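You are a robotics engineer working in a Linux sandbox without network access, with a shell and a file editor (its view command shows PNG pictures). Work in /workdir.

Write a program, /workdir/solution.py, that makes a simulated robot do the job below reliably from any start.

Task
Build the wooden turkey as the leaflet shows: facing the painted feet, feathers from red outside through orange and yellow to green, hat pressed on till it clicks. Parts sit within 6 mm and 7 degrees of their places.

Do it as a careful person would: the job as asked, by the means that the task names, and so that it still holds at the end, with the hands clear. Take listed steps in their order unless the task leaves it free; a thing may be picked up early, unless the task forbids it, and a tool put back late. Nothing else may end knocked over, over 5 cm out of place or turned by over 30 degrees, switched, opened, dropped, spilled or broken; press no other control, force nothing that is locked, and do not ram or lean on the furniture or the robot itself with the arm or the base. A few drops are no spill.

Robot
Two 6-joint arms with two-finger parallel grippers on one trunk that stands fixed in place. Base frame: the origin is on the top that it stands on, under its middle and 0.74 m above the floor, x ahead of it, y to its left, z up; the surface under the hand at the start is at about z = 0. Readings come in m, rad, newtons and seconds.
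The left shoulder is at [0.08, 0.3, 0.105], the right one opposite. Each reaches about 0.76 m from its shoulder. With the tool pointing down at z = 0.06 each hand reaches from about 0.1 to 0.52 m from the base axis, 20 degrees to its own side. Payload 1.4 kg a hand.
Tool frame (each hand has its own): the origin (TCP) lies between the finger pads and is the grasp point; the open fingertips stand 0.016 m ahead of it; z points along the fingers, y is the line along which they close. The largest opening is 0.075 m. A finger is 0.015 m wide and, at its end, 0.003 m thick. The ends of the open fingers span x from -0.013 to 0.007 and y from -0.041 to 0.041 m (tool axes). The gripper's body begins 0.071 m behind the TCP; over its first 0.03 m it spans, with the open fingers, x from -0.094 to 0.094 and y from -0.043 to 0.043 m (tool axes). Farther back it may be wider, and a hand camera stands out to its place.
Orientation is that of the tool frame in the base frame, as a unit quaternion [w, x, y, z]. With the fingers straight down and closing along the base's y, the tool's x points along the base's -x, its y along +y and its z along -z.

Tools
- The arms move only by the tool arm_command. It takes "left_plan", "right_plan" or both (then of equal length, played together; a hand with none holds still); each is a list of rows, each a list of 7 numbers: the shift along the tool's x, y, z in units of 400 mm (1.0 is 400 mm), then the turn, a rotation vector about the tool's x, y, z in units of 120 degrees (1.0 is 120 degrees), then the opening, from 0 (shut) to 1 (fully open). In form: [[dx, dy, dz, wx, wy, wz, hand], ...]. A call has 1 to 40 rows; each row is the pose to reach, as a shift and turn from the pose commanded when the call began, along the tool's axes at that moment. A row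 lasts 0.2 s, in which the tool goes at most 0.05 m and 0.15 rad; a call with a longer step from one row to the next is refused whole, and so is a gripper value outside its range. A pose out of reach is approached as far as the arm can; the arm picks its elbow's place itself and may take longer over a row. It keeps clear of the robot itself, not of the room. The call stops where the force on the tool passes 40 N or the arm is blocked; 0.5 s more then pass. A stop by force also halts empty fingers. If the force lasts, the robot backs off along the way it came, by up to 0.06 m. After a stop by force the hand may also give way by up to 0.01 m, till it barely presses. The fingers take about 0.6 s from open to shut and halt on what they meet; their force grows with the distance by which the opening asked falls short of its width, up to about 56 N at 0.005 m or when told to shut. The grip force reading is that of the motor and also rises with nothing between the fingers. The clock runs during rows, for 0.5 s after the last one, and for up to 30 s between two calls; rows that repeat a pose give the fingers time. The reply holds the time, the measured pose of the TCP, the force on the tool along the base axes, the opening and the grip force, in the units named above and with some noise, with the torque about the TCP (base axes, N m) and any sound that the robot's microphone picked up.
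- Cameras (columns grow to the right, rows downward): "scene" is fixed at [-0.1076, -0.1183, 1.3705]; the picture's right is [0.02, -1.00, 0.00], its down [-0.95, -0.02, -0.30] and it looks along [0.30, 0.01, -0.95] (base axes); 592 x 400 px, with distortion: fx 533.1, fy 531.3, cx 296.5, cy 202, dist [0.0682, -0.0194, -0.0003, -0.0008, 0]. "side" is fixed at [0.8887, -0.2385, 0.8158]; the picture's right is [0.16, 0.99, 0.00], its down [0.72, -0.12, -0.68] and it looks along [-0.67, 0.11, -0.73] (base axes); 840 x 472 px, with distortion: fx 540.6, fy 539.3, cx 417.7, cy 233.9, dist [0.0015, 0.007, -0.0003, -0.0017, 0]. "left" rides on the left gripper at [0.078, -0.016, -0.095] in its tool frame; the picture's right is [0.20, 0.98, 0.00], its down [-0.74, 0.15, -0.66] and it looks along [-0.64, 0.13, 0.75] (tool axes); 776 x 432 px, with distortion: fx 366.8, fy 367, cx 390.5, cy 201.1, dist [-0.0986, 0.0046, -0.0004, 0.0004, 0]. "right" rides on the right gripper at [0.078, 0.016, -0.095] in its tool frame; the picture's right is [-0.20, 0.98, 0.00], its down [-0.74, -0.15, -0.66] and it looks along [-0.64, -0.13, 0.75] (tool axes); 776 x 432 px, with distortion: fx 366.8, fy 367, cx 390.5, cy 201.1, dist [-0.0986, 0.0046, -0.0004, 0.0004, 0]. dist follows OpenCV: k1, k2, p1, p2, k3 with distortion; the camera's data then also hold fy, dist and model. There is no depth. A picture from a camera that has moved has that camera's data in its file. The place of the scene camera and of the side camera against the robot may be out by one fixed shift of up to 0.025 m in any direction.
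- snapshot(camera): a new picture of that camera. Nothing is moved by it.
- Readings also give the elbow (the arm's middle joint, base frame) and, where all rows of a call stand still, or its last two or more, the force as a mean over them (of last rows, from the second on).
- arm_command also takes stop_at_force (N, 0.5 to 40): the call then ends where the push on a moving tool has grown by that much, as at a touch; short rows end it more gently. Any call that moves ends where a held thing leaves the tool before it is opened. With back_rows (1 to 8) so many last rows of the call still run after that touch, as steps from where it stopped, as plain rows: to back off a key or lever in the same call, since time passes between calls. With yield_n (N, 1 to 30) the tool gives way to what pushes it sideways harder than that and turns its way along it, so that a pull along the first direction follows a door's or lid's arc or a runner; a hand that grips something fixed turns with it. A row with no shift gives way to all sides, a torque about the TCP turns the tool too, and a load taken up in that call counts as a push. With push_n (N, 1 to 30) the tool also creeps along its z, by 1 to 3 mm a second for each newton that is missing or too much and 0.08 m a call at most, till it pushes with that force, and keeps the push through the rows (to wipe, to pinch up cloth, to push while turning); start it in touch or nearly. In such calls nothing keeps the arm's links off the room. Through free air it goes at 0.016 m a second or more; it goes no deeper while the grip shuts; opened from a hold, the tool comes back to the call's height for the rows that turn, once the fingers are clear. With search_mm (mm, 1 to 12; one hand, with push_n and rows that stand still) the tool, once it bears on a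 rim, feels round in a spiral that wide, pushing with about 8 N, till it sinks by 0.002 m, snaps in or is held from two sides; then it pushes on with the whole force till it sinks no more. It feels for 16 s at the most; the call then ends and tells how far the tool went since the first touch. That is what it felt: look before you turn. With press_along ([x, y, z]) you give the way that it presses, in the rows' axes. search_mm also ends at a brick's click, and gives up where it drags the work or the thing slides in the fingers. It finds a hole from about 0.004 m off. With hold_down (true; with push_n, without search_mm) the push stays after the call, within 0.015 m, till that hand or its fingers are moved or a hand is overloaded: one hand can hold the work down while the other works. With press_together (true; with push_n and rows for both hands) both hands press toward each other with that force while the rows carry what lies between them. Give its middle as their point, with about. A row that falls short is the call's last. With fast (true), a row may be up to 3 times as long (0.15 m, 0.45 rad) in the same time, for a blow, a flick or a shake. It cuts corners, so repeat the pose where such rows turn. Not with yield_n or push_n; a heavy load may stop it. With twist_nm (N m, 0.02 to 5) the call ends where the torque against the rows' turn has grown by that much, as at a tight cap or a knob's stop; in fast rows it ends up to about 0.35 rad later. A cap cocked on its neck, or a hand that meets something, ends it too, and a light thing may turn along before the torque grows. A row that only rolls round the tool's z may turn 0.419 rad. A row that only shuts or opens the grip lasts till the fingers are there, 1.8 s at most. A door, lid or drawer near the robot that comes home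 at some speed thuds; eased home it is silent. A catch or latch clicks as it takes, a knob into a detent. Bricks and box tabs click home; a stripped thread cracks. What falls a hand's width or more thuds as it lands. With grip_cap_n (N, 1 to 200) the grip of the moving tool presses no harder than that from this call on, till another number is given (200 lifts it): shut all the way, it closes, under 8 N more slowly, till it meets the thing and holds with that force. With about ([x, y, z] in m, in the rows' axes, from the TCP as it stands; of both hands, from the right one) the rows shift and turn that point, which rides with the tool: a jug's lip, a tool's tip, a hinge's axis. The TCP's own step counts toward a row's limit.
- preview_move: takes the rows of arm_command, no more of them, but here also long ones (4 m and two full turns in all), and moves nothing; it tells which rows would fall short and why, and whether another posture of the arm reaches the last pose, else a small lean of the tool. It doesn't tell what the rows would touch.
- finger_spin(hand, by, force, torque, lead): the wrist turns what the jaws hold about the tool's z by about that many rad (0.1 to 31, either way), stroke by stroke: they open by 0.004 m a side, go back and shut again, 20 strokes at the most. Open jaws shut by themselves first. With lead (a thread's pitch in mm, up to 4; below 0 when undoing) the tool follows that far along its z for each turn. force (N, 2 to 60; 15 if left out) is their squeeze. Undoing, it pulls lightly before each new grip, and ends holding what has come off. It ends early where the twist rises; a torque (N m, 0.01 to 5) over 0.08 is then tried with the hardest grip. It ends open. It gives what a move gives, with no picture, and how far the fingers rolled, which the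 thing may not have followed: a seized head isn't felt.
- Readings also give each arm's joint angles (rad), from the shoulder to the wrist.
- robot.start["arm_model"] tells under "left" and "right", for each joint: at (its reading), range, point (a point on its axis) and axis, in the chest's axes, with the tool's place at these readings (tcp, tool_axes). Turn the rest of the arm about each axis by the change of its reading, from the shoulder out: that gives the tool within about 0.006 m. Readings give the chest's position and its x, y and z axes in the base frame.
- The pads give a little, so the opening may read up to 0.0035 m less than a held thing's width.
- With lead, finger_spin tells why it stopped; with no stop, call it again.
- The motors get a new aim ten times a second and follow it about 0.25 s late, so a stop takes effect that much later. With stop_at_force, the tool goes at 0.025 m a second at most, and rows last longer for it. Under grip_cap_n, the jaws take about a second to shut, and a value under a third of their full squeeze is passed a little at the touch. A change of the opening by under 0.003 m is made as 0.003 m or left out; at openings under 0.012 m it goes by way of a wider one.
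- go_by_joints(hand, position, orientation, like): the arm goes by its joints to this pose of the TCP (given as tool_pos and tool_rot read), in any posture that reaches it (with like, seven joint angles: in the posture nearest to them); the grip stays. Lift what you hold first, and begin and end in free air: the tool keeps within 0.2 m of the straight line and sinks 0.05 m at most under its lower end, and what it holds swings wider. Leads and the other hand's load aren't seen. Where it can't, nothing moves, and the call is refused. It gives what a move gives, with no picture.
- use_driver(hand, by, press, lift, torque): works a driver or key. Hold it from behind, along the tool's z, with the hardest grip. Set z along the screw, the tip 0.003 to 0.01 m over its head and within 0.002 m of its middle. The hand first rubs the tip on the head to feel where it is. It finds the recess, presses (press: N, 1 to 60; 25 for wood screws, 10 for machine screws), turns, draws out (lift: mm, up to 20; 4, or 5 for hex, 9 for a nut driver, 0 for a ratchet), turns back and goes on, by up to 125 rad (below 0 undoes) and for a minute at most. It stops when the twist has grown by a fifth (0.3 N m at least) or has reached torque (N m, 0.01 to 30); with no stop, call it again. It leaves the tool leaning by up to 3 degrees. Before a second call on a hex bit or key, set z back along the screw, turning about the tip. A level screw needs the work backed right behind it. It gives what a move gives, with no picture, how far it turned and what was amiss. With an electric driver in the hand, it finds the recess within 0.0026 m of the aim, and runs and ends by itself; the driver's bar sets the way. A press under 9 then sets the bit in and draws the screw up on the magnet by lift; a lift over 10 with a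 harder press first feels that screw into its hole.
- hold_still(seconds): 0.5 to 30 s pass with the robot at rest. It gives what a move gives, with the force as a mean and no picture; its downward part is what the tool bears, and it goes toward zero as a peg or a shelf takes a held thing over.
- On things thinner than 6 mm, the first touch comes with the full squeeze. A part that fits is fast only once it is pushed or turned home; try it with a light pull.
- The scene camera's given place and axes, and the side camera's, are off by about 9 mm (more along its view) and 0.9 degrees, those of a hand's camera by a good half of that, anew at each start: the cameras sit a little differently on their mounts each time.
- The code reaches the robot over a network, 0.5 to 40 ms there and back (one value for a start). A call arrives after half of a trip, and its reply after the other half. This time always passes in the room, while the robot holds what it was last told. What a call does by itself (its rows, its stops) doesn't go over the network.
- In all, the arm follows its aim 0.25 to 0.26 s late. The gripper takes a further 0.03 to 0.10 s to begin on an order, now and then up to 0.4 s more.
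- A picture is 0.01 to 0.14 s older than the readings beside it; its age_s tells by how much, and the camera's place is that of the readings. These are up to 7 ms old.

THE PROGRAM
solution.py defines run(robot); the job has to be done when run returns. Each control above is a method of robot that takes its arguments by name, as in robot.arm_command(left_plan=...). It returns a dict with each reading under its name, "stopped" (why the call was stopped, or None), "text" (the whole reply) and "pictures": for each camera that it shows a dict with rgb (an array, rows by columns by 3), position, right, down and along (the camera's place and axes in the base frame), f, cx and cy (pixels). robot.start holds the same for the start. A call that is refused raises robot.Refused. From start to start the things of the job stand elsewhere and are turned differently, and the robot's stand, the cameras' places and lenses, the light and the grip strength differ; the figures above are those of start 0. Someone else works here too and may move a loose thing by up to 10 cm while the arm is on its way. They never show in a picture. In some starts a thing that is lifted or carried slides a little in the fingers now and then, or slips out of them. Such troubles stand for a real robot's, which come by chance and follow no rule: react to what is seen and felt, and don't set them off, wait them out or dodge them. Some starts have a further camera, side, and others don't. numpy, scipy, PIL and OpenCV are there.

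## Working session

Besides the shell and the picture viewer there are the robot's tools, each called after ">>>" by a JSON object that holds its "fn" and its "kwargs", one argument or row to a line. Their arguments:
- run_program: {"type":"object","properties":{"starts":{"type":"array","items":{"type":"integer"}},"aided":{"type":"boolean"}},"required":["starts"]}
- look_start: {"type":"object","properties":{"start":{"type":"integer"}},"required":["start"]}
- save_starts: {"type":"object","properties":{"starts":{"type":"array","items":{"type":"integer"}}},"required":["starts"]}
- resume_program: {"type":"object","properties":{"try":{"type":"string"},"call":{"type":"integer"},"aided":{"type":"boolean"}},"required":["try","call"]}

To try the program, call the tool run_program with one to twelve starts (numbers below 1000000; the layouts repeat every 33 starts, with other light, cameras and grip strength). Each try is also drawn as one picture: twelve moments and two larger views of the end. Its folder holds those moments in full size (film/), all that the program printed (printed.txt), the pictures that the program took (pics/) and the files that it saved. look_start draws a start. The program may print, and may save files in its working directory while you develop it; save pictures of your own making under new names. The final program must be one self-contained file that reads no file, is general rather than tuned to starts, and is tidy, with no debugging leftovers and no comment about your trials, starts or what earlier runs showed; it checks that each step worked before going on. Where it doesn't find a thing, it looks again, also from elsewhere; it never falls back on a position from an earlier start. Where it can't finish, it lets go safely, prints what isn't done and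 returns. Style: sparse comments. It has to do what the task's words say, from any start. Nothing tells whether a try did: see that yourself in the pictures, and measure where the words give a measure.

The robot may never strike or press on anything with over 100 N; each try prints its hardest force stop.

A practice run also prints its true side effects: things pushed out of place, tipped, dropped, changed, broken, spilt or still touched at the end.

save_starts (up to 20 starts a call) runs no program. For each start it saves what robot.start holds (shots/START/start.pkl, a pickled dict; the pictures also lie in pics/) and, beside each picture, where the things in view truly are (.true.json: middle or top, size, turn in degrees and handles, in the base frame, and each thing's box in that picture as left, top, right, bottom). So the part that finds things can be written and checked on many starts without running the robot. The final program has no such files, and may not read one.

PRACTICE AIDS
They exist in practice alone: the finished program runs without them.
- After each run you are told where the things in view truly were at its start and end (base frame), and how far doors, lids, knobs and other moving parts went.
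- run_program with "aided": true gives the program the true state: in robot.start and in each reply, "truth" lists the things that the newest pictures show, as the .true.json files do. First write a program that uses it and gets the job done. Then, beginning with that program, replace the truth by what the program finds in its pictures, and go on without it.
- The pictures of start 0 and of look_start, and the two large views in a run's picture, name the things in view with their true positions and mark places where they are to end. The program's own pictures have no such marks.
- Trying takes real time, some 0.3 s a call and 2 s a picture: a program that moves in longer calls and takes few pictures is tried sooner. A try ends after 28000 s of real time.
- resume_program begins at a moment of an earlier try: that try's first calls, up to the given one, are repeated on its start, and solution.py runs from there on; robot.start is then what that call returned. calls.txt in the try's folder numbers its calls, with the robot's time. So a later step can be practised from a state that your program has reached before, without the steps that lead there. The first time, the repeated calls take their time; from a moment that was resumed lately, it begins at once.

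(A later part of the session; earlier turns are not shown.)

```bash
cd /workdir; cat src/a_base.py src/k_job.py
```

```text
import functools
import heapq
import itertools
import math
import re

import cv2
import numpy as np
from scipy.optimize import linear_sum_assignment
from scipy.spatial.transform import Rotation

X, Y, Z = np.eye(3)
HANDS = ("left", "right")
rad = math.radians


# ---------------------------------------------------------------- rigid motions

def unit(v):
    v = np.asarray(v, float)
    return v / (np.linalg.norm(v, axis=-1, keepdims=True) + 1e-12)


def rot(w):
    return cv2.Rodrigues(np.asarray(w, float))[0]


def rotvec(R):
    return Rotation.from_matrix(R).as_rotvec()


def pose(p=(0, 0, 0), R=None):
    T = np.eye(4)
    T[:3, 3] = p
    if R is not None:
        T[:3, :3] = R
    return T


def turn(axis, angle):
    return pose(R=rot(np.asarray(axis) * angle))


def inv(T):
    out = np.zeros_like(T)
    Rt = np.swapaxes(T[..., :3, :3], -1, -2)
    out[..., :3, :3] = Rt
    out[..., :3, 3] = -(Rt @ T[..., :3, 3:])[..., 0]
    out[..., 3, 3] = 1
    return out


def apply(T, p):
    return np.asarray(p) @ T[:3, :3].T + T[:3, 3]


def step(v):
    """Pose from a shift and a rotation vector."""
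    return pose(v[:3], rot(v[3:]))


def unstep(T):
    return np.concatenate([T[:3, 3], rotvec(T[:3, :3])])


def gap(A, B):
    """Distance and angle between two poses."""
    c = (np.trace(A[:3, :3].T @ B[:3, :3]) - 1) / 2
    return float(np.linalg.norm(A[:3, 3] - B[:3, 3])), math.acos(min(1.0, max(-1.0, c)))


def blend(A, B, s):
    d = rotvec(A[:3, :3].T @ B[:3, :3])
    return pose(A[:3, 3] + s * (B[:3, 3] - A[:3, 3]), A[:3, :3] @ rot(d * s))


def shifted(T, d):
    out = T.copy()
    out[..., :3, 3] += d
    return out


def frame(p, z, y):
    """Pose at p with the given z axis and its y axis as near to y as can be."""
    z = unit(z)
    x = unit(np.cross(y, z))
    return pose(p, np.column_stack([x, np.cross(z, x), z]))


def skew(v):
    S = np.zeros(v.shape[:-1] + (3, 3))
    S[..., 0, 1], S[..., 0, 2], S[..., 1, 2] = -v[..., 2], v[..., 1], -v[..., 0]
    return S - np.swapaxes(S, -1, -2)


def adjoint(T):
    """Turns a step in the axes of T into a step in the axes that T is given in."""
    A = np.zeros((6, 6))
    A[:3, :3] = A[3:, 3:] = T[:3, :3]
    A[:3, 3:] = skew(T[:3, 3]) @ T[:3, :3]
    return A


def root(S):
    sizes, axes = np.linalg.eigh(S)
    return axes * np.sqrt(np.maximum(sizes, 1e-14))


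def spread(mm, degrees):
    """Covariance of a step, from its deviations along and about the three axes."""
    return np.diag(np.concatenate([np.ones(3) * mm / 1000, np.radians(np.ones(3) * degrees)]) ** 2)


# ---------------------------------------------------------------- arm kinematics

FOOT = {"left": np.array([0.06, 0.3, 0.105]), "right": np.array([0.06, -0.3, 0.105])}
LINKS = np.array([[0, 0, 0], [0.02, 0, 0], [0, 0, 0.264], [-0.06, 0, 0.245], [0, 0, 0.074], [0, 0, 0]])
AXES = (2, 1, 1, 1, 0, 2)
TCP = np.array([0.044, 0, 0.1663])
FOREARM = math.hypot(0.06, 0.245)
CRANK = math.atan2(0.06, 0.245)
Q_LOW = np.array([-2.55, -1.535, 0.035, -1.535, -1.535, -2.059])
Q_HIGH = np.array([2.55, 2.059, 3.054, 1.535, 1.535, 2.059])
Q_SIGN = {"left": np.array([-1, 1, 1, 1, -1, -1]), "right": np.ones(6)}
Q_ZERO = np.array([0, 0, 0, 0, math.pi / 2, 0])
CAMERA_AT = {"left": np.array([0.078, -0.016, -0.095]), "right": np.array([0.078, 0.016, -0.095])}
MASSES = ((1, (0, 0, 0.13), 1.3), (2, (-0.055, 0, 0.125), 0.9), (3, (-0.04, 0, 0.06), 0.45),
          (4, (0, 0, 0.03), 0.38), (5, (0.005, 0, 0.09), 0.6))
STIFFNESS = np.array([80, 80, 80, 10, 10, 10])
OPENING = 0.075


def other_hand(hand):
    return HANDS[hand == "left"]


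def joints_of(hand, reading):
    return (np.delete(np.asarray(reading, float), 2) - Q_ZERO) * Q_SIGN[hand]


def link_frames(hand, q):
    """Frames of the six links and the tool, for joint angles of shape (..., 6)."""
    q = np.asarray(q, float)
    out = np.zeros(q.shape[:-1] + (7, 4, 4))
    T = np.broadcast_to(pose(FOOT[hand]), q.shape[:-1] + (4, 4))
    for i, a in enumerate(AXES):
        L = np.zeros(q.shape[:-1] + (4, 4))
        b, c = (a + 1) % 3, (a + 2) % 3
        co, si = np.cos(q[..., i]), np.sin(q[..., i])
        L[..., a, a] = L[..., 3, 3] = 1
        L[..., b, b] = L[..., c, c] = co
        L[..., c, b], L[..., b, c] = si, -si
        L[..., :3, 3] = LINKS[i]
        T = T @ L
        out[..., i, :, :] = T
    out[..., 6, :, :] = T @ pose(TCP)
    return out


def forward(hand, q):
    return link_frames(hand, q)[..., 6, :, :]


def inverse(hand, T):
    """Joint angles for tool poses (..., 4, 4), and their room to the joints' ends (below 0: out of reach)."""
    R = T[..., :3, :3]
    w = T[..., :3, 3] - R @ TCP - FOOT[hand]
    q0 = np.arctan2(w[..., 1], w[..., 0])
    c, s = np.cos(q0), np.sin(q0)
    zr, zn = R[..., 0, 2] * c + R[..., 1, 2] * s, -R[..., 0, 2] * s + R[..., 1, 2] * c
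    pitch = np.arctan2(zr, R[..., 2, 2])
    pitch = np.where(pitch < -1.0, pitch + 2 * math.pi, pitch)
    q4 = -np.arcsin(np.clip(zn, -1, 1))
    across = np.stack([np.cos(pitch) * c, np.cos(pitch) * s, -np.sin(pitch)], -1)
    q5 = np.arctan2(-(R[..., :, 1] * across).sum(-1), (R[..., :, 0] * across).sum(-1))
    r = np.hypot(w[..., 0], w[..., 1]) - LINKS[1, 0] - LINKS[4, 2] * np.sin(pitch)
    h = w[..., 2] - LINKS[4, 2] * np.cos(pitch)
    upper = LINKS[2, 2]
    ce = (r * r + h * h - upper ** 2 - FOREARM ** 2) / (2 * upper * FOREARM)
    bend = np.arccos(np.clip(ce, -1, 1))
    q1 = np.arctan2(r, h) - np.arctan2(FOREARM * np.sin(bend), upper + FOREARM * np.cos(bend))
    q2 = bend + CRANK
    q = np.stack([q0, q1, q2, pitch - q1 - q2, q4, q5], -1)
    room = np.minimum(q - Q_LOW, Q_HIGH - q).min(-1)
    room = np.minimum(room, np.where(ce > 1, 1 - ce - 0.2, 0.5 * (bend - 0.4)))
    return q, np.minimum(room, 4 * (np.hypot(w[..., 0], w[..., 1]) - 0.04))


def joint_twists(frames):
    """The step of the tool, in base axes, per radian of each joint (6 x 6)."""
    axes = frames[range(6), :3, AXES]
    return np.hstack([np.cross(frames[:6, :3, 3], axes), axes]).T


def joint_loads(frames, point, force):
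    """The torques about the joints of a force at a point."""
    axes = np.stack([frames[..., i, :3, a] for i, a in enumerate(AXES)], -2)
    return (axes * np.cross(point - frames[..., :6, :3, 3], force)).sum(-1)


def gravity_torques(frames, load=0.0):
    torques = np.zeros(6)
    for link, point, mass in MASSES + ((6, (0, 0, 0), load),):
        torques[:link + 1] += joint_loads(frames, apply(frames[link], point), -9.81 * mass * Z)[:link + 1]
    return torques
from j_seek import *

# ---------------------------------------------------------------- the job

ASIDES = ((0, 0), (0, 0), (0, 1.2), (0, -1.2))
LEANS = ((0, 0), (0, 0), (1.5, 0), (-1.5, 0), (0, 2.5), (0, -2.5))
GROUNDING = 0.0045
TRIES_PER_STEP = 10


def strayed(A, B, thing, mm, degrees):
    """Is the thing's pose B that far from A?"""
    middles = [apply(T, thing.shape.middle) for T in (A, B)]
    return np.linalg.norm(middles[0] - middles[1]) > mm / 1000 or gap(A, B)[1] > rad(degrees)


class Builder(Seeker):
    def __init__(self, robot):
        super().__init__(robot)
        self.steps = build_steps(self.world)
        self.way_out = dict.fromkeys(HANDS)
        self.hat_clicked, self.trying = False, []

    # ---- taking

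    def back_out(self, hand, pace=0.01):
        """Leave a tight place by the way noted on going in."""
        if self.way_out[hand]:
            (opening, goal), self.way_out[hand] = self.way_out[hand], None
            if not self.arms[hand].held and opening:
                self.set_fingers(hand, opening)
            self.slide(hand, goal, pace=pace, roughly=True)

    def reach_for(self, thing, hold):
        """Go to a part and put the open fingers around it, by the cameras of the hands there."""
        hand, arm, planned, name = hold.hand, self.arms[hold.hand], thing.pose(), thing.name
        eyes = [other_hand(hand), hand] if isinstance(thing.parent, Arm) else [hand]
        self.ready_fingers(hand, hold.opening)
        self.travel(hand, self.angles_for(hand, shifted(hold.tool(planned), hold.back)))
        self.way_out[hand] = hold.opening, arm.pose()
        for share in (1, 0.35, 0, 0, 0):
            if share < 1:
                self.slide(hand, shifted(hold.tool(thing.pose()), hold.back * share), pace=0.01 if share else 0.006)
            seen = self.sees(thing, eyes)
            self.world.sort_feathers()
            if seen is False or thing.name != name or strayed(planned, thing.pose(), thing, 15, 12 if name != "hat" else 90):
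                raise Mishap(f"the {name} is not as it was thought to be")
            if gap(arm.pose(), hold.tool(thing.pose()))[0] < 0.0025:
                break

    def close_on(self, thing, hold):
        """Shut the fingers on a part and hang it on that hand."""
        hand, arm = hold.hand, self.arms[hold.hand]
        self.set_fingers(hand, 0)
        if abs(arm.width - hold.grasp.width + 0.0015) > 0.0035:
            thing.misses += 1
            raise Mishap(f"the fingers shut to {arm.width * 1000:.0f} mm on the {thing.name}")
        thing.rebase(arm, hold.turn)
        arm.held, arm.grasp = thing, hold.grasp
        A = adjoint(inv(thing.local))
        skewed = math.degrees(min(gap(hold.turn, t)[1] for t in thing.kind.turns))
        thing.loosen(A @ spread(np.array([0.4, 2.5, 0.4]) + skewed / 5, np.array([2.5, 0.8, 2.5]) + skewed / 3) @ A.T)
        self.centre_in_hand(arm)

    def centre_in_hand(self, arm):
        """A gripped part lies midway between the pads and square to them."""
        thing, G = arm.held, arm.grasp.pose
        off = unstep(thing.local @ G)
        square = step(off * [1, 0, 1, 0, 1, 0]) @ inv(G)
        lean = 0.3 if abs(G[1, 1]) > 0.9 and thing.name != "hat" else 3.0
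        A = adjoint(thing.local)
        H = A.T @ np.diag([0, 1 / 0.0002 ** 2, 0, 1 / rad(lean) ** 2, 0, 1 / rad(lean) ** 2]) @ A
        self.world.belief.update(arm, thing, square, H)

    def pick(self, thing, hold):
        hand, site = hold.hand, site_of(thing)
        self.trying = [(hand, hold.tool(site.pose))]
        self.make_way(hand, *(shifted(hold.tool(site.pose), away) for away in (0, hold.back, site.axis * site.rise)))
        self.reach_for(thing, hold)
        site, holder = site_of(thing), thing.parent
        if hold.grasp.shallow and not holder:
            self.slide(hand, shifted(hold.tool(site.pose), -GROUNDING * Z), pace=0.003, touching=True)
        self.close_on(thing, hold)
        self.way_out[hand] = None, shifted(self.arms[hand].pose(), site.axis * site.rise)
        if holder:
            self.draw_out(hand, site, holder)
        else:
            self.back_out(hand, 0.007)
        self.check_held(hand)

    def draw_out(self, hand, site, holder):
        """Pull a part from its socket. A part that leans binds there and lifts the holder, which weighs the hand down."""
        arm = self.arms[hand]
        thing, pivot = arm.held, pose(-Z * arm.held.kind.tenon / 2)
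        seat = (thing.pose() @ pivot)[:3, 3]
        for lean in LEANS:
            now = thing.pose() @ pivot
            upright = frame(now[:3, 3] + site.axis * (site.axis @ (seat - now[:3, 3])), site.axis, now[:3, 1])
            start = upright @ pose(R=rot(np.radians([*lean, 0]))) @ inv(pivot) @ inv(thing.local)
            out = shifted(start, site.axis * site.rise)
            self.slide(hand, start, out, pace=0.006, touching=True)
            if self.shortfall(hand, out, site.axis) > 0.005:
                self.slide(hand, shifted(out, site.axis * 0.008), pace=0.006, touching=True)
            if self.shortfall(hand, out, site.axis) < 0.005 and self.reply[hand + "_wrist_force"] @ site.axis > -4.5 - 10 * thing.kind.mass:
                self.way_out[hand] = None
                return
            for shaken in holder.chain():
                shaken.loosen(shaken.leeway())
        self.slide(hand, start, pace=0.006, touching=True)
        arm.held = None
        thing.rebase(holder)
        self.way_out[hand] = arm.grasp.width + 0.01, arm.pose() @ pose(-STANDOFF * Z)
        raise Mishap(f"the {thing.name} sticks in the {holder.name}")

    def shortfall(self, hand, goal, axis):
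        return (goal[:3, 3] - self.arms[hand].pose()[:3, 3]) @ axis

    def check_held(self, hand):
        thing = self.arms[hand].held
        if self.sees(thing, [hand]) is False:
            raise Mishap(f"the {thing.name} does not sit in the fingers as it should")

    def nudge(self, thing):
        """Push a loose part that cannot be gripped as it lies."""
        push, planned = shove(self.world, thing), thing.pose()
        if push is None:
            return
        hand, start, way, end = push
        self.ready_fingers(hand, 0)
        self.make_way(hand, start, shifted(start, way))
        self.travel(hand, self.angles_for(hand, shifted(start, POKE_HEIGHT * Z)))
        if self.sees(thing, [hand]) is False or strayed(planned, thing.pose(), thing, 10, 10):
            return
        start = shifted(start, thing.middle() - apply(planned, thing.shape.middle) - 0.002 * Z)
        self.way_out[hand] = None, shifted(start, way + POKE_HEIGHT * Z)
        thing.mislay(end)
        self.slide(hand, shifted(start, 0.02 * Z), start, pace=0.005, touching=True)
        self.slide(hand, shifted(start, way + 0.016 * unit(way)), pace=0.005, touching=True)
        self.back_out(hand)
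        self.look_at(thing.middle(), near=0.22)

    def hand_over(self, thing, meeting):
        giver, taker = self.arms[meeting.giver.hand], meeting.taker
        self.make_way(giver.hand, meeting.site @ inv(thing.local))
        self.travel(giver.hand, self.angles_for(giver.hand, meeting.site @ inv(thing.local)))
        taker.back = -STANDOFF * taker.tool(thing.pose())[:3, 2]
        self.reach_for(thing, taker)
        self.close_on(thing, taker)
        giver.held, self.way_out[taker.hand] = None, None
        self.way_out[giver.hand] = giver.grasp.width + HANDOVER_GAPE, giver.pose() @ pose(-STANDOFF * Z)
        self.back_out(giver.hand)
        self.check_held(taker.hand)

    # ---- setting in

    def tip_offset(self, step, thing):
        """Where the tip of the part's tenon is, from the middle of the socket's mouth."""
        return apply(inv(step.pose()) @ thing.pose(), -Z * thing.kind.tenon) + Z * (thing.kind.tenon - thing.kind.depth)

    def tip_doubt(self, step, thing):
        A = (inv(step.pose()) @ thing.pose())[:3, :3] @ adjoint(pose(Z * thing.kind.tenon))[:3]
        return A @ self.world.belief.doubt(step.owner, thing) @ A.T

    def helper_view(self, step, hand):
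        """Let the free hand's camera see the socket across the line of sight of the hand that holds the part."""
        T = step.pose()
        across = unit(np.cross(T[:3, 2], (T - self.world.cameras[other_hand(hand)].pose())[:3, 3]))
        return self.visit(hand, self.viewpoint(hand, apply(T, 0.012 * Z), 0.17, 0.3, lambda sight: 4 * np.abs(sight @ across)))

    def seat(self, step, thing, hold):
        """Bring the tenon over the socket by sight and push it home; lift and aim anew where it meets the rim."""
        hand, arm, depth = hold.hand, self.arms[hold.hand], thing.kind.depth
        eyes, misses, asked, entered = [hand], 0, 0, False
        socket, in_hand = step.pose(), thing.local

        def tool(height, aside=(0, 0)):
            return step.pose() @ pose([*aside, height + depth]) @ hold.turn @ inv(thing.local)

        def watch():
            for eye in eyes:
                self.look(eye)
            self.way_out[hand] = None, tool(HOVER)
            if thing.misses or step.owner.misses or strayed(socket, step.pose(), thing, 15, 12) or strayed(in_hand, thing.local, thing, 8, 8):
                raise Mishap(f"the {thing.name} or its place has shifted")
            return self.tip_offset(step, thing)

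        def sinks(aside):
            for height in (-0.004, -0.008):
                for radius in (0, 0.0015, 0.003):
                    ring = [tool(height, aside + radius * np.array([math.cos(a), math.sin(a)])) for a in np.arange(9 if radius else 0) * math.pi / 4]
                    self.slide(hand, *ring, tool(height, aside), pace=0.0015 if radius else 0.0025, touching=True)
                    if self.tip_offset(step, thing)[2] < height + 0.003:
                        break
                else:
                    return False
            return True

        self.trying = [(hand, tool(-depth))]
        self.make_way(hand, tool(HOVER), tool(-depth), shifted(tool(-depth), hold.back))
        self.travel(hand, self.angles_for(hand, tool(HOVER)))
        watch()
        self.clicked = False
        for attempt in range(24):
            unsure = attempt == 0 and (thing.name == "wing" or np.trace(self.tip_doubt(step, thing)[:2, :2]) > 0.001 ** 2)
            if len(eyes) == 1 and (unsure or misses > asked):
                eyes, asked = eyes + [other_hand(hand)] * self.helper_view(step, other_hand(hand)), misses
            aside = np.array(ASIDES[misses]) / 1000
            self.slide(hand, tool(0.011, aside), tool(0.0025, aside), pace=0.003)
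            allowed = 0.001 + 0.00005 * attempt
            if np.abs(self.tip_offset(step, thing)[:2] - aside).max() > 1.6 * allowed or np.abs(watch()[:2] - aside).max() > allowed:
                continue
            entered = sinks(aside)
            if entered or misses + 1 == len(ASIDES):
                break
            misses += 1
            self.slide(hand, shifted(arm.pose(), 0.011 * step.pose()[:3, 2]), pace=0.006)
            for shaken in [thing] + step.owner.chain():
                shaken.loosen(shaken.leeway() * (0.5 if shaken.parent else 0.1))
            watch()
        if not entered:
            raise Mishap(f"the {thing.name} does not go in")
        for extra in (0.001, 0.004, 0.008):
            self.slide(hand, tool(-depth - extra), pace=0.004, touching=True)
            if thing.name == "hat":
                self.press_hat(hand, step)
            self.relax(hand)
            offset = watch()
            if offset[2] < 0.0025 - depth and (self.clicked or thing.name != "hat"):
                break
        if not self.clicked and (offset[2] > 0.005 - depth or np.abs(offset[:2]).max() > 0.004):
            raise Mishap(f"the {thing.name} does not go home")
        self.let_go(step, thing, hold)

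    def press_hat(self, hand, step):
        for force in HAT_FORCES:
            if not self.clicked:
                self.press(hand, step.pose(), force)
        self.hat_clicked = self.clicked

    def let_go(self, step, thing, hold):
        hand, arm = hold.hand, self.arms[hold.hand]
        arm.held = None
        thing.rebase(step.owner, inv(hold.turn))
        thing.stand_in(step.owner, step.socket)
        thing.loosen(spread(np.array([0, 0, 2]), 0))
        self.way_out[hand] = hold.opening, shifted(arm.pose(), hold.back)
        self.set_fingers(hand, hold.opening)
        self.make_way(hand, self.way_out[hand][1])
        self.back_out(hand, 0.007)
        if not self.sees(thing, [hand]):
            self.confirm([thing])

    def set_down(self, arm):
        """Lay what the hand holds on a free spot of the table, as nearly at rest as the hand can."""
        thing, rng, count = arm.held, self.world.rng, 1500
        choice, tilt = rng.integers(0, len(thing.kind.rests), count), rng.uniform(0, 1.5, count) * rng.integers(0, 2, count)
        poses = np.array([shifted(lying(thing.shape, rot(Z * rng.uniform(0, 7)) @ rot(X * a) @ rot(Z * rng.uniform(0, 7)) @ thing.kind.rests[k][:3, :3]),
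                                  [*FOOT[arm.hand][:2] + rng.uniform([0.15, -0.25], [0.42, 0.25]), 0.002]) for k, a in zip(choice, tilt)])
        reached = np.flatnonzero(arm.solve(poses @ inv(thing.local))[1] > 0.25)
        space, actual = Space(self.world, arm.hand, alone=True), Grasp(inv(thing.local), arm.grasp.width, 0)
        for k in reached[np.argsort((tilt + 0.3 * choice)[reached])]:
            if clearance([(thing.shape, poses[k:k + 1], 0)], space.obstacles()[1:], 0.04)[0] < 0.04:
                continue
            for hold in holds(self.world, Site(thing, poses[k]), arm.hand, [actual]):
                if np.allclose(hold.turn, np.eye(4)):
                    self.make_way(arm.hand, hold.tool(poses[k]))
                    self.travel(arm.hand, self.angles_for(arm.hand, shifted(hold.tool(poses[k]), 0.03 * Z)))
                    self.slide(arm.hand, shifted(hold.tool(poses[k]), -0.003 * Z), pace=0.005, touching=True)
                    self.lose(arm)
                    self.way_out[arm.hand] = hold.opening, shifted(arm.pose(), hold.back)
                    self.back_out(arm.hand)
                    self.look_at(poses[k, :3, 3])
                    return
        raise Mishap(f"there is no place to put the {thing.name} down")

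    # ---- the steps

    def lose(self, arm):
        thing, arm.held = arm.held, None
        thing.mislay(thing.pose())

    def holder(self):
        return next((arm for arm in self.arms.values() if arm.held), None)

    def spares(self, step):
        self.world.sort_feathers()
        placed = [s.part() for s in self.steps]
        return [t for t in self.world.named(step.name) if t.known() and t not in placed]

    def fetch(self, step):
        """Find a part for the step and pick it up."""
        if not step.owner.known():
            self.hunt(step.owner.known, step.owner.middle())
        if not self.spares(step):
            lost = [t for t in self.world.named(step.name) if not t.known()]
            self.hunt(lambda: self.spares(step) or step.part(), (lost or [step.owner])[0].middle())
        for _ in range(4):
            self.confirm([t for t in self.spares(step) if not t.parent and t.looks < 2 or t.name == "head" and not t.face_votes], 1)
        if step.part():
            return
        if not step.owner.known() or not self.spares(step):
            step.failures += 3
            raise Mishap(f"the {step.name if step.owner.known() else step.owner.name} is not found")
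        plan = step.route_from_rest(self.spares(step))
        if plan is None:
            self.confirm(self.spares(step) + [step.owner])
            for thing in [t for t in self.spares(step) if not t.parent and step.failures][:1]:
                self.nudge(thing)
            raise Mishap(f"no way is found to set in the {step.name}")
        self.pick(plan.thing, plan.first)

    def carry_out(self, step):
        if self.holder() and self.holder().held.name != step.name:
            self.look_at(step.pose()[:3, 3], near=0.22)
            if step.part():
                return
            self.set_down(self.holder())
        if not self.holder():
            self.fetch(step)
        if self.holder() and not step.owner.known():
            self.hunt(step.owner.known, step.owner.middle())
        for _ in range(5):
            arm = self.holder()
            plan = arm and step.owner.known() and step.route_from_hand(arm)
            if not plan:
                break
            if plan.meetings:
                self.hand_over(arm.held, plan.meetings[0])
            else:
                self.seat(step, arm.held, plan.last)
        if self.holder():
            self.set_down(self.holder())
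        if not step.part():
            raise Mishap(f"the {step.name} is not in its place")

    def recover(self, trouble):
        """Get the hands out of tight places and see how things stand."""
        for arm in self.arms.values():
            if arm.emptied():
                self.lose(arm)
        for arm in sorted(self.arms.values(), key=lambda a: bool(a.held)):
            self.back_out(arm.hand)
        if self.holder() and not isinstance(trouble, (NoWay, Barred)):
            self.measure_in_hand(self.holder())
        if self.doubted():
            for hand in HANDS:
                self.scan(self.look(hand))
        doubted = self.doubted()
        if doubted or not all(t.found for t in self.world.things):
            self.overview()
            self.confirm(doubted)

    def doubted(self):
        return [t for t in self.world.known() if t.misses and not isinstance(t.parent, Arm)]

    def measure_in_hand(self, arm):
        """Show a part that may have slid in the fingers to the other hand's camera; put it down if it is not found."""
        thing, helper = arm.held, other_hand(arm.hand)
        self.park(arm.hand)
        self.visit(helper, self.viewpoint(helper, thing.middle(), 0.16, 0.3, lambda sight: 4 * np.abs(sight @ arm.pose()[:3, 1])))
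        for size in (1, 4, 10):
            thing.loosen(size * thing.leeway())
            across, along = self.sees(thing, [helper]), self.sees(thing, [arm.hand])
            if across or across is None and along is not False:
                return
        self.set_down(arm)

    def open_steps(self):
        return [s for s in self.steps if not s.part()]

    def build(self):
        """Work through the leaflet until a last look finds every part in its place."""
        step, upset = self.steps[0], None
        for _ in range(150):
            try:
                if upset:
                    self.recover(upset)
                upset = None
                if not self.open_steps():
                    self.confirm([s.part() for s in self.steps], 5)
                if not self.open_steps() or step.failures > TRIES_PER_STEP:
                    return
                step = self.open_steps()[0]
                self.carry_out(step)
            except (Mishap, self.robot.Refused) as trouble:
                print(f"{step.name}: {trouble}")
                self.world.failed_poses += self.trying
                step.failures, upset, self.trying = step.failures + 1, trouble, []
                if step.failures > 2 * TRIES_PER_STEP:
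                    return

    def finish(self):
        """Empty the hands, take them clear and tell what is not done."""
        for _ in range(3):
            try:
                for hand in HANDS:
                    self.back_out(hand)
                if self.holder():
                    self.set_down(self.holder())
                for hand in HANDS:
                    self.park(hand)
                break
            except (Mishap, self.robot.Refused) as trouble:
                print(f"clearing the hands: {trouble}")
        undone = [s.name for s in self.open_steps()] + ["the hat's click"] * (not self.hat_clicked)
        print("Not done: " + ", ".join(undone) if undone else "The turkey is built.")


def run(robot):
    builder = Builder(robot)
    try:
        builder.survey()
    except (Mishap, robot.Refused) as trouble:
        print(f"looking round: {trouble}")
    builder.build()
    builder.finish()
```

```bash
cd /workdir; cat src/i_pilot.py src/j_seek.py; cat dev/dbg.py; cat dev/S dev/L dev/M
```

```text
from h_plan import *

# ---------------------------------------------------------------- moving and looking

FRICTION = np.array([6.5, 3, 3, 12, 12, 10]) / 1000
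FRICTION_PER_TORQUE = np.array([0, 2.1, 2.8, 4, 6, 0]) / 1000


class Mishap(Exception):
    """A step did not work and has to be planned anew."""


class NoWay(Mishap):
    """No free path was found; nothing has been touched."""


class Barred(Mishap):
    """The robot would not go through a pose."""

    def __init__(self, hand, T):
        super().__init__(f"the {hand} arm cannot follow the way planned")
        self.angles = inverse(hand, T)[0]


class Pilot:
    """Moves the arms and keeps the world up to date."""

    def __init__(self, robot):
        self.robot, self.world = robot, World(robot.start)
        self.arms, self.reply = self.world.arms, robot.start
        self.aim, self.seen, self.clicked = dict.fromkeys(HANDS), {}, False
        self.grip = {hand: min(1.0, arm.width / OPENING) for hand, arm in self.arms.items()}
        self.lead = {hand: np.array([-FRICTION, FRICTION]) for hand in HANDS}

    def look(self, camera, only=None):
        view = self.world.view_of(camera, self.robot.snapshot(camera=camera)["pictures"][camera])
        self.seen = self.world.observe(view, only)
        return view

    def sees(self, thing, cameras):
        """True where one of the cameras sees the thing, False where it is missed, None where they cannot tell."""
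        results = []
        for camera in cameras:
            self.look(camera)
            results.append(self.seen[thing])
        return any(results) or (False if False in results else None)

    def took(self, reply):
        self.reply = reply
        self.clicked |= bool(re.search(r"heard:.*(snap|click)", reply["text"]))
        self.world.take_readings(reply)

    def know_aim(self, hand):
        """Rows count from the commanded pose, which stops and presses change: set it anew."""
        if self.aim[hand] is None:
            self.aim[hand] = T = forward(hand, self.arms[hand].q)
            self.took(self.robot.go_by_joints(hand=hand, position=T[:3, 3].tolist(),
                                              orientation=np.roll(Rotation.from_matrix(T[:3, :3]).as_quat(), 1).tolist()))

    def send(self, hand, poses):
        """Command these poses, one a row. Raises Mishap where the robot cannot follow them or is stopped."""
        while len(poses):
            count = next((i for i, T in enumerate(poses[:40]) if gap(self.aim[hand], T)[1] > 2.8), 40)
            steps = np.array([unstep(inv(self.aim[hand]) @ T) for T in poses[:count]]) / ([0.4] * 3 + [rad(120)] * 3)
            rows = {hand + "_plan": [row + [self.grip[hand]] for row in steps.tolist()]}
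            short = re.search(r"fall short: row (\d+)", self.robot.preview_move(**rows)["text"])
            if short:
                raise Barred(hand, poses[min(int(short[1]), count) - 1])
            self.took(self.robot.arm_command(**rows))
            self.aim[hand], poses = poses[:count][-1], poses[count:]
            if self.reply["stopped"] or "out of reach" in self.reply["text"]:
                self.aim[hand] = None
                raise Mishap(f"the {hand} arm was stopped: {self.reply['stopped'] or 'out of reach'}")
            for arm in self.arms.values():
                if arm.emptied():
                    raise Mishap(f"the {arm.held.name} has slipped out of the fingers")

    def commands(self, hand, Q):
        """Joint commands for a run of true angles, ahead of them by each joint's friction and the load's pull."""
        arm = self.arms[hand]
        load = arm.held.kind.mass if arm.held else 0
        way, anchor, run, out = np.zeros(6), arm.angles(), np.zeros(6), []
        for q, following, frames in zip(Q, np.vstack([Q[1:], Q[-1:]]), link_frames(hand, Q)):
            change = np.where(np.abs(following - anchor) > 0.0015, following - anchor, 0)
            run = np.where(change * way < 0, change, run + change)
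            way, anchor = np.sign(run), anchor + change
            lead = np.where(way == 0, self.lead[hand].mean(0), self.lead[hand][(way > 0).astype(int), range(6)])
            torque = gravity_torques(frames, load)
            lead += way * FRICTION_PER_TORQUE * np.abs(torque)
            reading = q - arm.bend(torque) - arm.slack_after(way, torque)
            out.append(reading + lead - (torque - gravity_torques(frames)) / STIFFNESS)
        return np.clip(out, Q_LOW + 0.003, Q_HIGH - 0.003), reading, run

    def paced(self, hand, commands, pace):
        """Poses along a run of joint commands, at most pace apart."""
        poses = forward(hand, np.concatenate([np.linspace(a, b, 6)[1:] for a, b in zip(
            [inverse(hand, self.aim[hand])[0], *commands], commands)]))
        out, last = [], self.aim[hand]
        for T, following in zip(poses, poses[1:]):
            distance, angle = gap(last, following)
            if distance > pace or angle > min(0.14, 4.5 * pace):
                out.append(last := T)
        return out + [poses[-1]]

    def follow(self, hand, legs, pace, touching=False):
        """Go along runs of true joint angles, pausing between them. In free air, learn the friction from how far they trail."""
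        self.know_aim(hand)
        arm, begin = self.arms[hand], self.aim[hand]
        commands, expected, run = self.commands(hand, np.concatenate(legs))
        poses = []
        for leg in np.split(commands, np.cumsum([len(leg) for leg in legs])[:-1]):
            poses += self.paced(hand, leg, pace)
            poses.append(poses[-1])
            self.aim[hand] = poses[-1]
        self.aim[hand] = begin
        self.send(hand, poses)
        clean = (run != 0) & (commands[-1] > Q_LOW + 0.004) & (commands[-1] < Q_HIGH - 0.004)
        if touching:
            return
        if gap(arm.pose(), arm.frames(legs[-1][-1])[6])[0] > 0.026:
            self.retrace(hand, [begin] + poses)
            raise Mishap(f"the {hand} arm is held up")
        for j in np.flatnonzero(clean) if pace < 0.008 else ():
            self.lead[hand][int(run[j] > 0), j] += 0.3 * np.clip(expected[j] - arm.q[j], -0.012, 0.012)

    def retrace(self, hand, poses):
        """Go back along these commanded poses till the hand is well short of where it met something."""
        reached = forward(hand, self.arms[hand].q)
        distances = np.array([gap(T, reached)[0] for T in poses])
        before = np.flatnonzero(distances[:distances.argmin()] > 0.05)
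        self.send(hand, poses[before[-1] if len(before) else 0:][::-1])
        for thing in self.world.known():
            thing.misses += np.linalg.norm(thing.middle() - reached[:3, 3]) < 0.25 and not isinstance(thing.parent, Arm)

    def travel(self, hand, goal):
        """Go to true joint angles through free space."""
        barred = []
        for margin, growth in ((0.022, 0.12), (0.022, 0.06), (0.016, 0.06), (0.016, 0.03), (0.012, 0.015), (0.009, 0.005)):
            corners = Space(self.world, hand).path(goal, margin, growth, barred)
            try:
                if corners:
                    return self.follow(hand, [between(a, b, 0.008) for a, b in zip(corners, corners[1:])], 1.7 * margin)
            except Barred as refusal:
                barred.append(refusal.angles + self.arms[hand].errors[:6])
        raise NoWay(f"no free way for the {hand} arm")

    def visit(self, hand, goal):
        """Travel to a goal if there is one and a way to it."""
        try:
            if goal is not None:
                self.travel(hand, goal)
        except NoWay:
            return False
        return goal is not None

    def angles_for(self, hand, T, allowance=0.04):
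        q, room = self.arms[hand].solve(T)
        if np.min(room) < -allowance:
            raise Mishap(f"a pose is out of the {hand} arm's reach")
        return q

    def slide(self, hand, *goals, pace=0.01, touching=False, roughly=False):
        """Go through true poses in straight lines; roughly: as nearly as the joints allow."""
        poses = [self.arms[hand].pose()]
        for goal in goals:
            start = poses[-1]
            distance, angle = gap(start, goal)
            poses += [blend(start, goal, s) for s in np.linspace(0, 1, int(max(distance, 0.2 * angle) / 0.002) + 2)[1:]]
        self.follow(hand, [self.angles_for(hand, np.array(poses), 0.12 if roughly else 0.04)], pace, touching)

    def press(self, hand, line, force):
        """Push down the z axis of line, with each joint commanded ahead by just its share, so that nothing is levered aside."""
        arm = self.arms[hand]
        torques = joint_loads(arm.frames(), line[:3, 3], -force * line[:3, 2])
        goal = np.clip(arm.q + torques / STIFFNESS + self.lead[hand].mean(0), Q_LOW + 0.003, Q_HIGH - 0.003)
        self.know_aim(hand)
        poses = self.paced(hand, np.linspace(inverse(hand, self.aim[hand])[0], goal, 6)[1:], 0.006)
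        self.send(hand, poses + poses[-1:] * 2)

    def relax(self, hand):
        """Stop pressing on whatever the hand touches."""
        self.aim[hand] = None
        self.know_aim(hand)

    def set_fingers(self, hand, width):
        self.know_aim(hand)
        grip = float(np.clip(width / OPENING, 0, 1))
        if abs(grip - self.grip[hand]) > 0.01:
            self.grip[hand] = grip
            self.send(hand, [self.aim[hand]] * 3)

    def ready_fingers(self, hand, width):
        """Set an empty hand's opening, first going clear if the fingers would come near anything."""
        if Space(self.world, hand).of_arm(self.arms[hand].angles()[None], width)[0] < 0.004:
            self.park(hand)
        self.set_fingers(hand, width)

    def park(self, hand, posture=PARKED):
        if sweep(self.arms[hand].angles() - posture) > 0.05:
            self.travel(hand, posture)

    def make_way(self, hand, *poses):
        """Put the other arm out of the way of this one, as it stands and as it will stand at these poses."""
        space = Space(self.world, hand)
        apart = space.from_rests(np.array([space.arm.angles()] + [space.arm.solve(T)[0] for T in poses]), 0.07).min(1)
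        self.park(space.other.hand, space.rests[np.argmax(apart - 0.01 * sweep(space.rests - space.other.angles()))])

    def viewpoint(self, hand, target, near, far, merit=None):
        """True joint angles from which the hand's camera sees a point, best by merit(sight lines), or None."""
        world, arm, rng, count = self.world, self.arms[hand], self.world.rng, 4000
        sight = unit(rng.normal(size=(count, 3)))
        sight[:, 2] = -np.abs(sight[:, 2])
        distance = rng.uniform(near, far, count)
        ray = unit(np.column_stack([rng.uniform(-0.35, 0.35, count), rng.uniform(-0.3, -0.12, count), np.ones(count)]))
        axes = []
        for z, y in ((sight, rng.normal(size=(count, 3))), (ray, Y)):
            x = unit(np.cross(y, z))
            axes.append(np.stack([x, np.cross(z, x), z], -1))
        C = np.tile(np.eye(4), (count, 1, 1))
        C[:, :3, :3], C[:, :3, 3] = axes[0] @ np.swapaxes(axes[1], 1, 2), target - sight * distance[:, None]
        Q, room = arm.solve(C @ inv(world.cameras[hand].local))
        cost = distance / near + 0.7 * sweep(Q - arm.angles()) - (merit(sight) if merit else -sight[:, 2])
        order = [k for k in np.argsort(cost) if room[k] > 0.1][:120]
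        if not order:
            return None
        space = Space(world, hand)
        free = (space.at(Q[order]) > 0.022) & (space.from_other(Q[order], 0.07) > 0.06)
        solids = [(s, T) for s, T in world.scene(hand, C=np.eye(4)) if not any(s is own and np.allclose(T, U) for own, U in arm.shapes())]
        for k in np.array(order)[free]:
            to_camera = inv(C[k])
            P = apply(to_camera, target + np.vstack([np.eye(3), -np.eye(3)]) * 0.008)
            if (cast(P / P[:, 2:], [(s, to_camera @ T) for s, T in solids])[0] > P[:, 2] - 0.03).all():
                return Q[k]
        return None
from i_pilot import *

# ---------------------------------------------------------------- keeping track of things


class Seeker(Pilot):
    """Finds things, at the start and when they are no longer where they were."""

    def __init__(self, robot):
        super().__init__(robot)
        self.fixed_cameras = [name for name in self.world.cameras if name not in HANDS]
        self.surveyed = False

    def scan(self, view):
        """Search a view for what is missing or not where it was."""
        finder = Finder(self.world, view, self.surveyed)
        finder.find_missing()
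        for thing in self.world.known():
            if self.seen[thing] is False and not isinstance(thing.parent, Arm) and not self.world.track_closely(view, thing):
                if not finder.find(thing, 0.75):
                    thing.found = thing.misses < 2
            elif thing.parent is None and thing.name != "stand" and (
                    thing.ill_fitting or thing.kind.grasps and self.seen[thing] and finder.taken(thing, thing.pose())):
                thing.ill_fitting = False
                finder.find(thing, 0.75)

    def overview(self):
        for hand in HANDS:
            self.park(hand)
        for camera in self.fixed_cameras:
            self.scan(self.look(camera))

    def look_at(self, point, hands=None, near=0.28, merit=None):
        """Search around a point with the first of these hands that can see it, else with the nearer one."""
        for hand in hands or sorted(HANDS, key=lambda h: bool(self.arms[h].held) + np.linalg.norm(point - FOOT[h])):
            self.park(other_hand(hand))
            if self.visit(hand, self.viewpoint(hand, point, near, 1.6 * near, merit)):
                self.scan(self.look(hand))
                return True
        return False

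    def survey(self):
        world = self.world
        for hand, arm in self.arms.items():
            raised = arm.angles() - 0.55 * np.eye(6)[1]
            self.follow(hand, [between(arm.angles(), raised), between(raised, PARKED)], 0.035)
        self.overview()
        for hand in HANDS:
            for target in sorted((t for t in world.things[:3] if t.found), key=lambda t: np.linalg.norm(t.middle() - FOOT[hand]))[:2]:
                self.look_at(target.middle(), [hand])
        self.surveyed = True

    def confirm(self, things, views=4):
        """Look at things from changing sides until each has been seen or is given up as lost."""
        for attempt in range(views):
            things = [t for t in things if t.known()]
            if not things:
                break
            side = unit(self.world.rng.normal(size=3) * [1, 1, 0] * (1 if attempt else 0.5) - Z)
            if self.look_at(np.mean([t.middle() for t in things], 0), near=0.22, merit=lambda sight: 2 * sight @ side):
                things = [t for t in things if not self.seen[t]]
        return things

    def hunt(self, enough, near):
        """Search the table, from a point outward, until enough() holds."""
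        self.overview()
        spots = [np.array([x, y, 0.02]) for x in (0.12, 0.33, 0.52) for y in np.arange(-0.7, 0.71, 0.2)]
        edges = Space(self.world, "left").edges
        spots = [s for s in spots if edges[0] < s[1] < edges[1]]
        for spot in [near * [1, 1, 0] + 0.02 * Z] + sorted(spots, key=lambda s: np.linalg.norm(s - near)):
            if enough():
                break
            self.look_at(spot)
"""dev-only wrappers: logging, overlays, recording"""
import sys; sys.path.insert(0,'/workdir/src'); sys.path.insert(0,'/workdir/dev')
from k_job import *
import k_job,pickle,time,os,traceback,functools
from dv import overlay,compare,tname
np.set_printoptions(precision=1,suppress=True,linewidth=250)
LOG=open('log.txt','a')
def log(*a): print(*a,file=LOG,flush=True)
class Rob:
    def __init__(s,robot,n=0): s.r=robot; s.start=robot.start; s.Refused=robot.Refused; s.n=n; s.rec=[]; s.t0=time.time(); s.spent=0; s.truth=robot.start.get('truth')
    def __getattr__(s,name):
        f=getattr(s.r,name)
        def call(**kw):
            t=time.time(); s.n+=1
            try: out=f(**kw)
            except s.Refused as e: log('  REFUSED',s.n,name,str(e)[:400]); s.rec.append((s.n,name,kw,e.args)); raise
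            s.spent+=time.time()-t
            if name=='preview_move':
                if 'every row' not in out['text']: log('  PREVIEW',out['text'][:300])
            elif name!='snapshot':
                extra=[l for l in out['text'].split('\n') if not l.startswith(('left_','right_','chest','t:','left joints allow','right joints allow'))]
                if out['stopped'] or extra: log('  REPLY',s.n,out['stopped'],'|',' / '.join(extra)[:400])
            rec=dict(out)
            if name=='snapshot': rec['pictures']={c:dict(p,rgb=cv2.imencode('.png',p['rgb'])[1]) for c,p in out['pictures'].items()}
            else: rec.pop('pictures',None)
            s.rec.append((s.n,name,kw,rec))
            if name=='snapshot' and out.get('truth'): s.truth=out['truth']
            return out
        return call
class Dbg(Builder):
    pics=True
    def look(s,camera,*a,**k):
        s.world.last={}
        old={t:(t.parent,t.local,t.found) for t in s.world.things}
        v=super().look(camera,*a,**k); n=s.robot.n
        for t,(p,T,f) in old.items():
            if f and p is t.parent and not isinstance(p,Thing) and t.name!='leaflet' and s.surveyed and strayed(T,t.local,t,4 if p else 6,6 if t.name!='hat' else 900): log(f'  SHIFT {n} {t.name} {"in hand" if p else "on table"}',(apply(t.local,t.shape.middle)-apply(T,t.shape.middle))*1000,f'{math.degrees(gap(T,t.local)[1]):.0f}deg')
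        log(f'  look {n} {camera}',' '.join(f"{t.name}{'+' if r else '-' if r is False else '?'}{s.world.last[t]}" for t,r in s.seen.items() if s.world.last.get(t) and (not r or isinstance(t.parent,Arm) or s.world.last[t].count('(')>1 and int(s.world.last[t][1:].split('/')[0])<62)),f'[{sum(bool(r) for r in s.seen.values())} seen]')
        if s.pics: cv2.imwrite(f'v{n:04d}_{camera}.jpg',overlay(s.world,v,1.5),[1,80])
        return v
    def carry_out(s,step):
        log(f'=== step {s.steps.index(step)} {step.name} call {s.robot.n} t={s.reply["t"]} real {time.time()-s.robot.t0:.0f}'); s.save(f'{s.robot.n}')
        try: return super().carry_out(step)
        except (Mishap,s.robot.Refused) as e: log('!!! MISHAP call',s.robot.n,e); raise
    def recover(s,trouble=None):
        log(f' > recover call {s.robot.n}',[(t.name,t.misses,t.found) for t in s.world.things if t.misses or not t.found]); s.save(f'{s.robot.n}r')
        try: return super().recover(trouble)
        except (Mishap,s.robot.Refused) as e: log('!!! MISHAP in recover call',s.robot.n,e); raise
    def save(s,tag):
        r=s.robot; s.robot=None; rep=s.reply; s.reply={k:v for k,v in rep.items() if k!='pictures'}
        pickle.dump(s,open(f'state_{tag}.pkl','wb'),protocol=5) if False else Pk(open(f'state_{tag}.pkl','wb')).dump(s); s.robot=r; s.reply=rep
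REG={}
for n,k in KINDS.items():
    REG['k'+n]=k; REG['s'+n]=k.shape
IDS={id(v):k for k,v in REG.items()}
class Pk(pickle.Pickler):
    def persistent_id(s,o): return IDS.get(id(o))
class Un(pickle.Unpickler):
    def persistent_load(s,k): return REG[k]
def hd(h): return f'{h.hand} at {h.grasp.pose[:3,3]*1000} z{(h.grasp.pose[:3,2]*10).round()} w{h.grasp.width*1000:.0f} open{h.opening*1000:.0f} cost{h.cost:.1f}'
def traced(name,fmt):
    f=getattr(Builder,name,None)
    if f is None: return
    def g(s,*a,**k):
        log(f' > {name} call {s.robot.n}',fmt(s,*a,**k)); return f(s,*a,**k)
    setattr(Dbg,name,g)
traced('pick',lambda s,t,h:f'{t.name} {t.middle()*1000} {hd(h)} {t.tints if t.name in FEATHERS else ""}')
traced('hand_over',lambda s,t,m:f'{t.name} to {hd(m.taker)} site {m.site[:3,3]*1000}')
traced('seat',lambda s,st,t,h:f'{t.name} {hd(h)}')
traced('hunt',lambda s,*a:str([t.name for t in s.world.things if not t.found]))
traced('confirm',lambda s,ts,*a:str([t.name for t in ts]))
traced('press',lambda s,h,l,f:f'{f} F {s.reply.get(h+"_wrist_force")}')
for n in ('set_down','measure_in_hand','nudge','let_go','helper_view','finish','overview'): traced(n,lambda s,*a,**k:'')
def tip_offset(s,step,thing):
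    o=Builder.tip_offset(s,step,thing); arm=thing.parent
    R=(inv(step.pose())@thing.pose())[:3,:3]; R=min((R@t[:3,:3] for t in thing.kind.turns),key=lambda r:-np.trace(r))
    log(f'    tip call {s.robot.n}',o*1000,'rot',np.degrees(rotvec(R)),'sd',np.sqrt(np.diag(s.tip_doubt(step,thing)))*1000,'F',s.reply.get(getattr(arm,'hand','left')+'_wrist_force'))
    return o
Dbg.tip_offset=tip_offset
def shortfall(s,hand,goal,axis):
    o=Builder.shortfall(s,hand,goal,axis); log(f'    shortfall call {s.robot.n} {o*1000:.1f} F',s.reply.get(hand+'_wrist_force')); return o
Dbg.shortfall=shortfall
_fit=World.fit
def fit(s,view,thing):
    f=_fit(s,view,thing)
    if not hasattr(s,'last'): s.last={}
    if f.size>=10: s.last[thing]=s.last.get(thing,'')+f'({f.support*100:.0f}/{f.painted*100:.0f},{f.size:.0f},s{f.stray:.0f},x{f.surprise:.0f})'
    return f
World.fit=fit
_find=Finder.find
def find(s,thing,*a,**k):
    old=thing.middle() if thing.found else None; r=_find(s,thing,*a,**k)
    if r and (old is not None or s.view.name in HANDS or getattr(s.world,'surveyed',0)): log(f'  FOUND {thing.name} in {s.view.name} at',thing.middle()*1000,'z',thing.pose()[:3,2],'in',getattr(thing.parent,'name',None),'was',None if old is None else old*1000)
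    return r
Finder.find=find
_cf=World.check_face
def check_face(s,view,head):
    v=head.face_votes; T=head.pose(); _cf(s,view,head)
    if gap(T,head.pose())[1]>1: log('    face FLIPPED')
    elif head.face_votes<v: log('    face vote AGAINST',head.face_votes)
World.check_face=check_face
_so=World.sort_feathers
def sort_feathers(s):
    n=[t.name for t in s.things]; _so(s)
    if n!=[t.name for t in s.things]: log('  RENAMED',[(a,t.name,t.found,t.tints) for a,t in zip(n,s.things) if a!=t.name])
World.sort_feathers=sort_feathers
def report(b,truth):
    out,W=compare(b.world,truth)
    log('missing',[t.name for t in b.world.things if not t.found],' '.join(f'{t.name}{e[0]}{e[1]:.1f},{e[2]:.1f}' for t,e in out.items() if np.abs(e[0]).max()>2.5 or abs(e[1])>3 or abs(e[2])>3))
def dump(b): pickle.dump(dict(start=b.robot.start,rec=b.robot.rec),open('rec.pkl','wb'))
def load(run,call):
    import glob
    b=Un(open((glob.glob(f'/workdir/runs/{run}/state_{call}.pkl')+glob.glob(f'/workdir/runs/{run}*/state_{call}.pkl'))[0],'rb')).load()
    b.surveyed=True
    for t in b.world.things: t.__dict__.setdefault('looks',0); t.__dict__.setdefault('ill_fitting',False)
    return b
def resume(robot,run,call):
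    b=load(run,call); b.robot=Rob(robot,int(str(call).rstrip('r')))
    if run<'033': b.lead={h:np.array([-FRICTION,FRICTION]) for h in HANDS}
    return b
_sf=World.see_fingers
def see_fingers(s,view,arm):
    before=inv(s.cameras[view.name].pose())@arm.pose(); f=_sf(s,view,arm)
    if f.size: log(f'    fingers {arm.hand} in {view.name} ({f.support*100:.0f}/{f.painted*100:.0f},{f.size:.0f},s{f.stray:.0f},x{f.surprise:.0f}) moved',unstep(inv(before)@inv(s.cameras[view.name].pose())@arm.pose())*1000)
    return f
World.see_fingers=see_fingers
def follow(s,hand,legs,pace,touching=False):
    arm=s.arms[hand]; todo=getattr(s,'drops',None)
    if todo and arm.held and pace>0.012 and s.steps.index(s.open_steps()[0]) in todo:
        todo.remove(s.steps.index(s.open_steps()[0])); Q=np.concatenate(legs); k=max(2,int(len(Q)*np.random.uniform(0,0.9)))
        Builder.follow(s,hand,[Q[:k]],pace); log(f'  DROPPING {arm.held.name} call {s.robot.n} at',arm.held.middle()*1000)
        s.set_fingers(hand,arm.width+0.03); s.send(hand,[s.aim[hand]]*2); s.set_fingers(hand,0)
    return Builder.follow(s,hand,legs,pace,touching)
Dbg.follow=follow
def whole(robot,state=None,limit=None,drop=0):
    b=resume(robot,*state) if state else Dbg(Rob(robot))
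    try:
        if not state:
            try: b.survey()
            except (Mishap,robot.Refused) as e: log('!!! MISHAP in survey',e)
            log('survey done; missing',[t.name for t in b.world.things if not t.found]); b.world.surveyed=1
        elif str(state[1]).endswith('r'):
            try: b.recover()
            except Mishap: pass
        if limit: b.steps=b.steps[:limit]
        b.drops={k for k in range(1,13) if np.random.rand()<drop}
        b.build()
        while drop and b.open_steps() and b.open_steps()[0].name not in('tail','body'):
            st=b.open_steps()[0]; log('!!! MISHAP GIVEN UP',st.name); st.part=functools.partial(getattr,st,'owner'); b.build()
        b.finish()
    except Exception: log(traceback.format_exc())
    for s in b.steps:
        t=s.part()
        if t: log('END',s.name,f'{np.linalg.norm(t.middle()-apply(s.pose(),t.shape.middle))*1000:.1f}mm {math.degrees(min(gap(t.local@u,s.socket)[1] for u in t.kind.turns)):.1f}deg')
        else: log('END',s.name,'NOT DONE')
    for s in b.steps: s.__dict__.pop('part',None)
    b.save(f'{b.robot.n}'); dump(b); log('time',round(time.time()-b.robot.t0),round(b.robot.spent),b.robot.n,b.reply['t'],'click',b.hat_clicked)
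def picture(run,call):
    import glob
    rec=pickle.load(open(glob.glob(f'/workdir/runs/{run}*/rec.pkl')[0],'rb'))['rec']
    n,name,kw,out=next(r for r in rec if r[0]==call); c=kw['camera']; p=out['pictures'][c]
    return c,dict(p,rgb=cv2.imdecode(p['rgb'],1))
#!/bin/bash
# summary of a batch
cd /workdir/runs; p=${1:-$(ls | tail -1 | cut -c1-3)}
for d in $p*; do echo "## $d $(grep '^time' $d/log.txt) ho $(grep -c '> hand_over' $d/log.txt) helper $(grep -c '> helper' $d/log.txt) short $(grep shortfall $d/log.txt | awk '{printf "%.0f ",$4}')"
grep -E "MISHAP|Traceback|Error|NOT DONE|REFUSED|DROPPING|RENAMED|SHIFT|FOUND|heard: t|missing \['" $d/log.txt | cut -c1-${W:-150} | head -${N:-12}; done
#!/bin/bash
cd /workdir/runs; d=${1:-$(ls | tail -1)}; echo $d; cut -c1-${W:-200} $d*/log.txt
#!/usr/bin/env python3
"""M run cols scale call call ... -> /tmp/m.jpg (overlays; suffix r = raw picture)"""
import sys,glob; sys.path.insert(0,'/workdir/dev')
from mont import *
run,cols,scale,*calls=sys.argv[1:]
d=glob.glob(f'/workdir/runs/{run}*')[0]
fs=[glob.glob(f'{d}/v{int(c):04d}_*.jpg')[0] for c in calls]
cv2.imwrite('/tmp/m.jpg',mont(fs,int(cols),float(scale),calls),[1,88])
```

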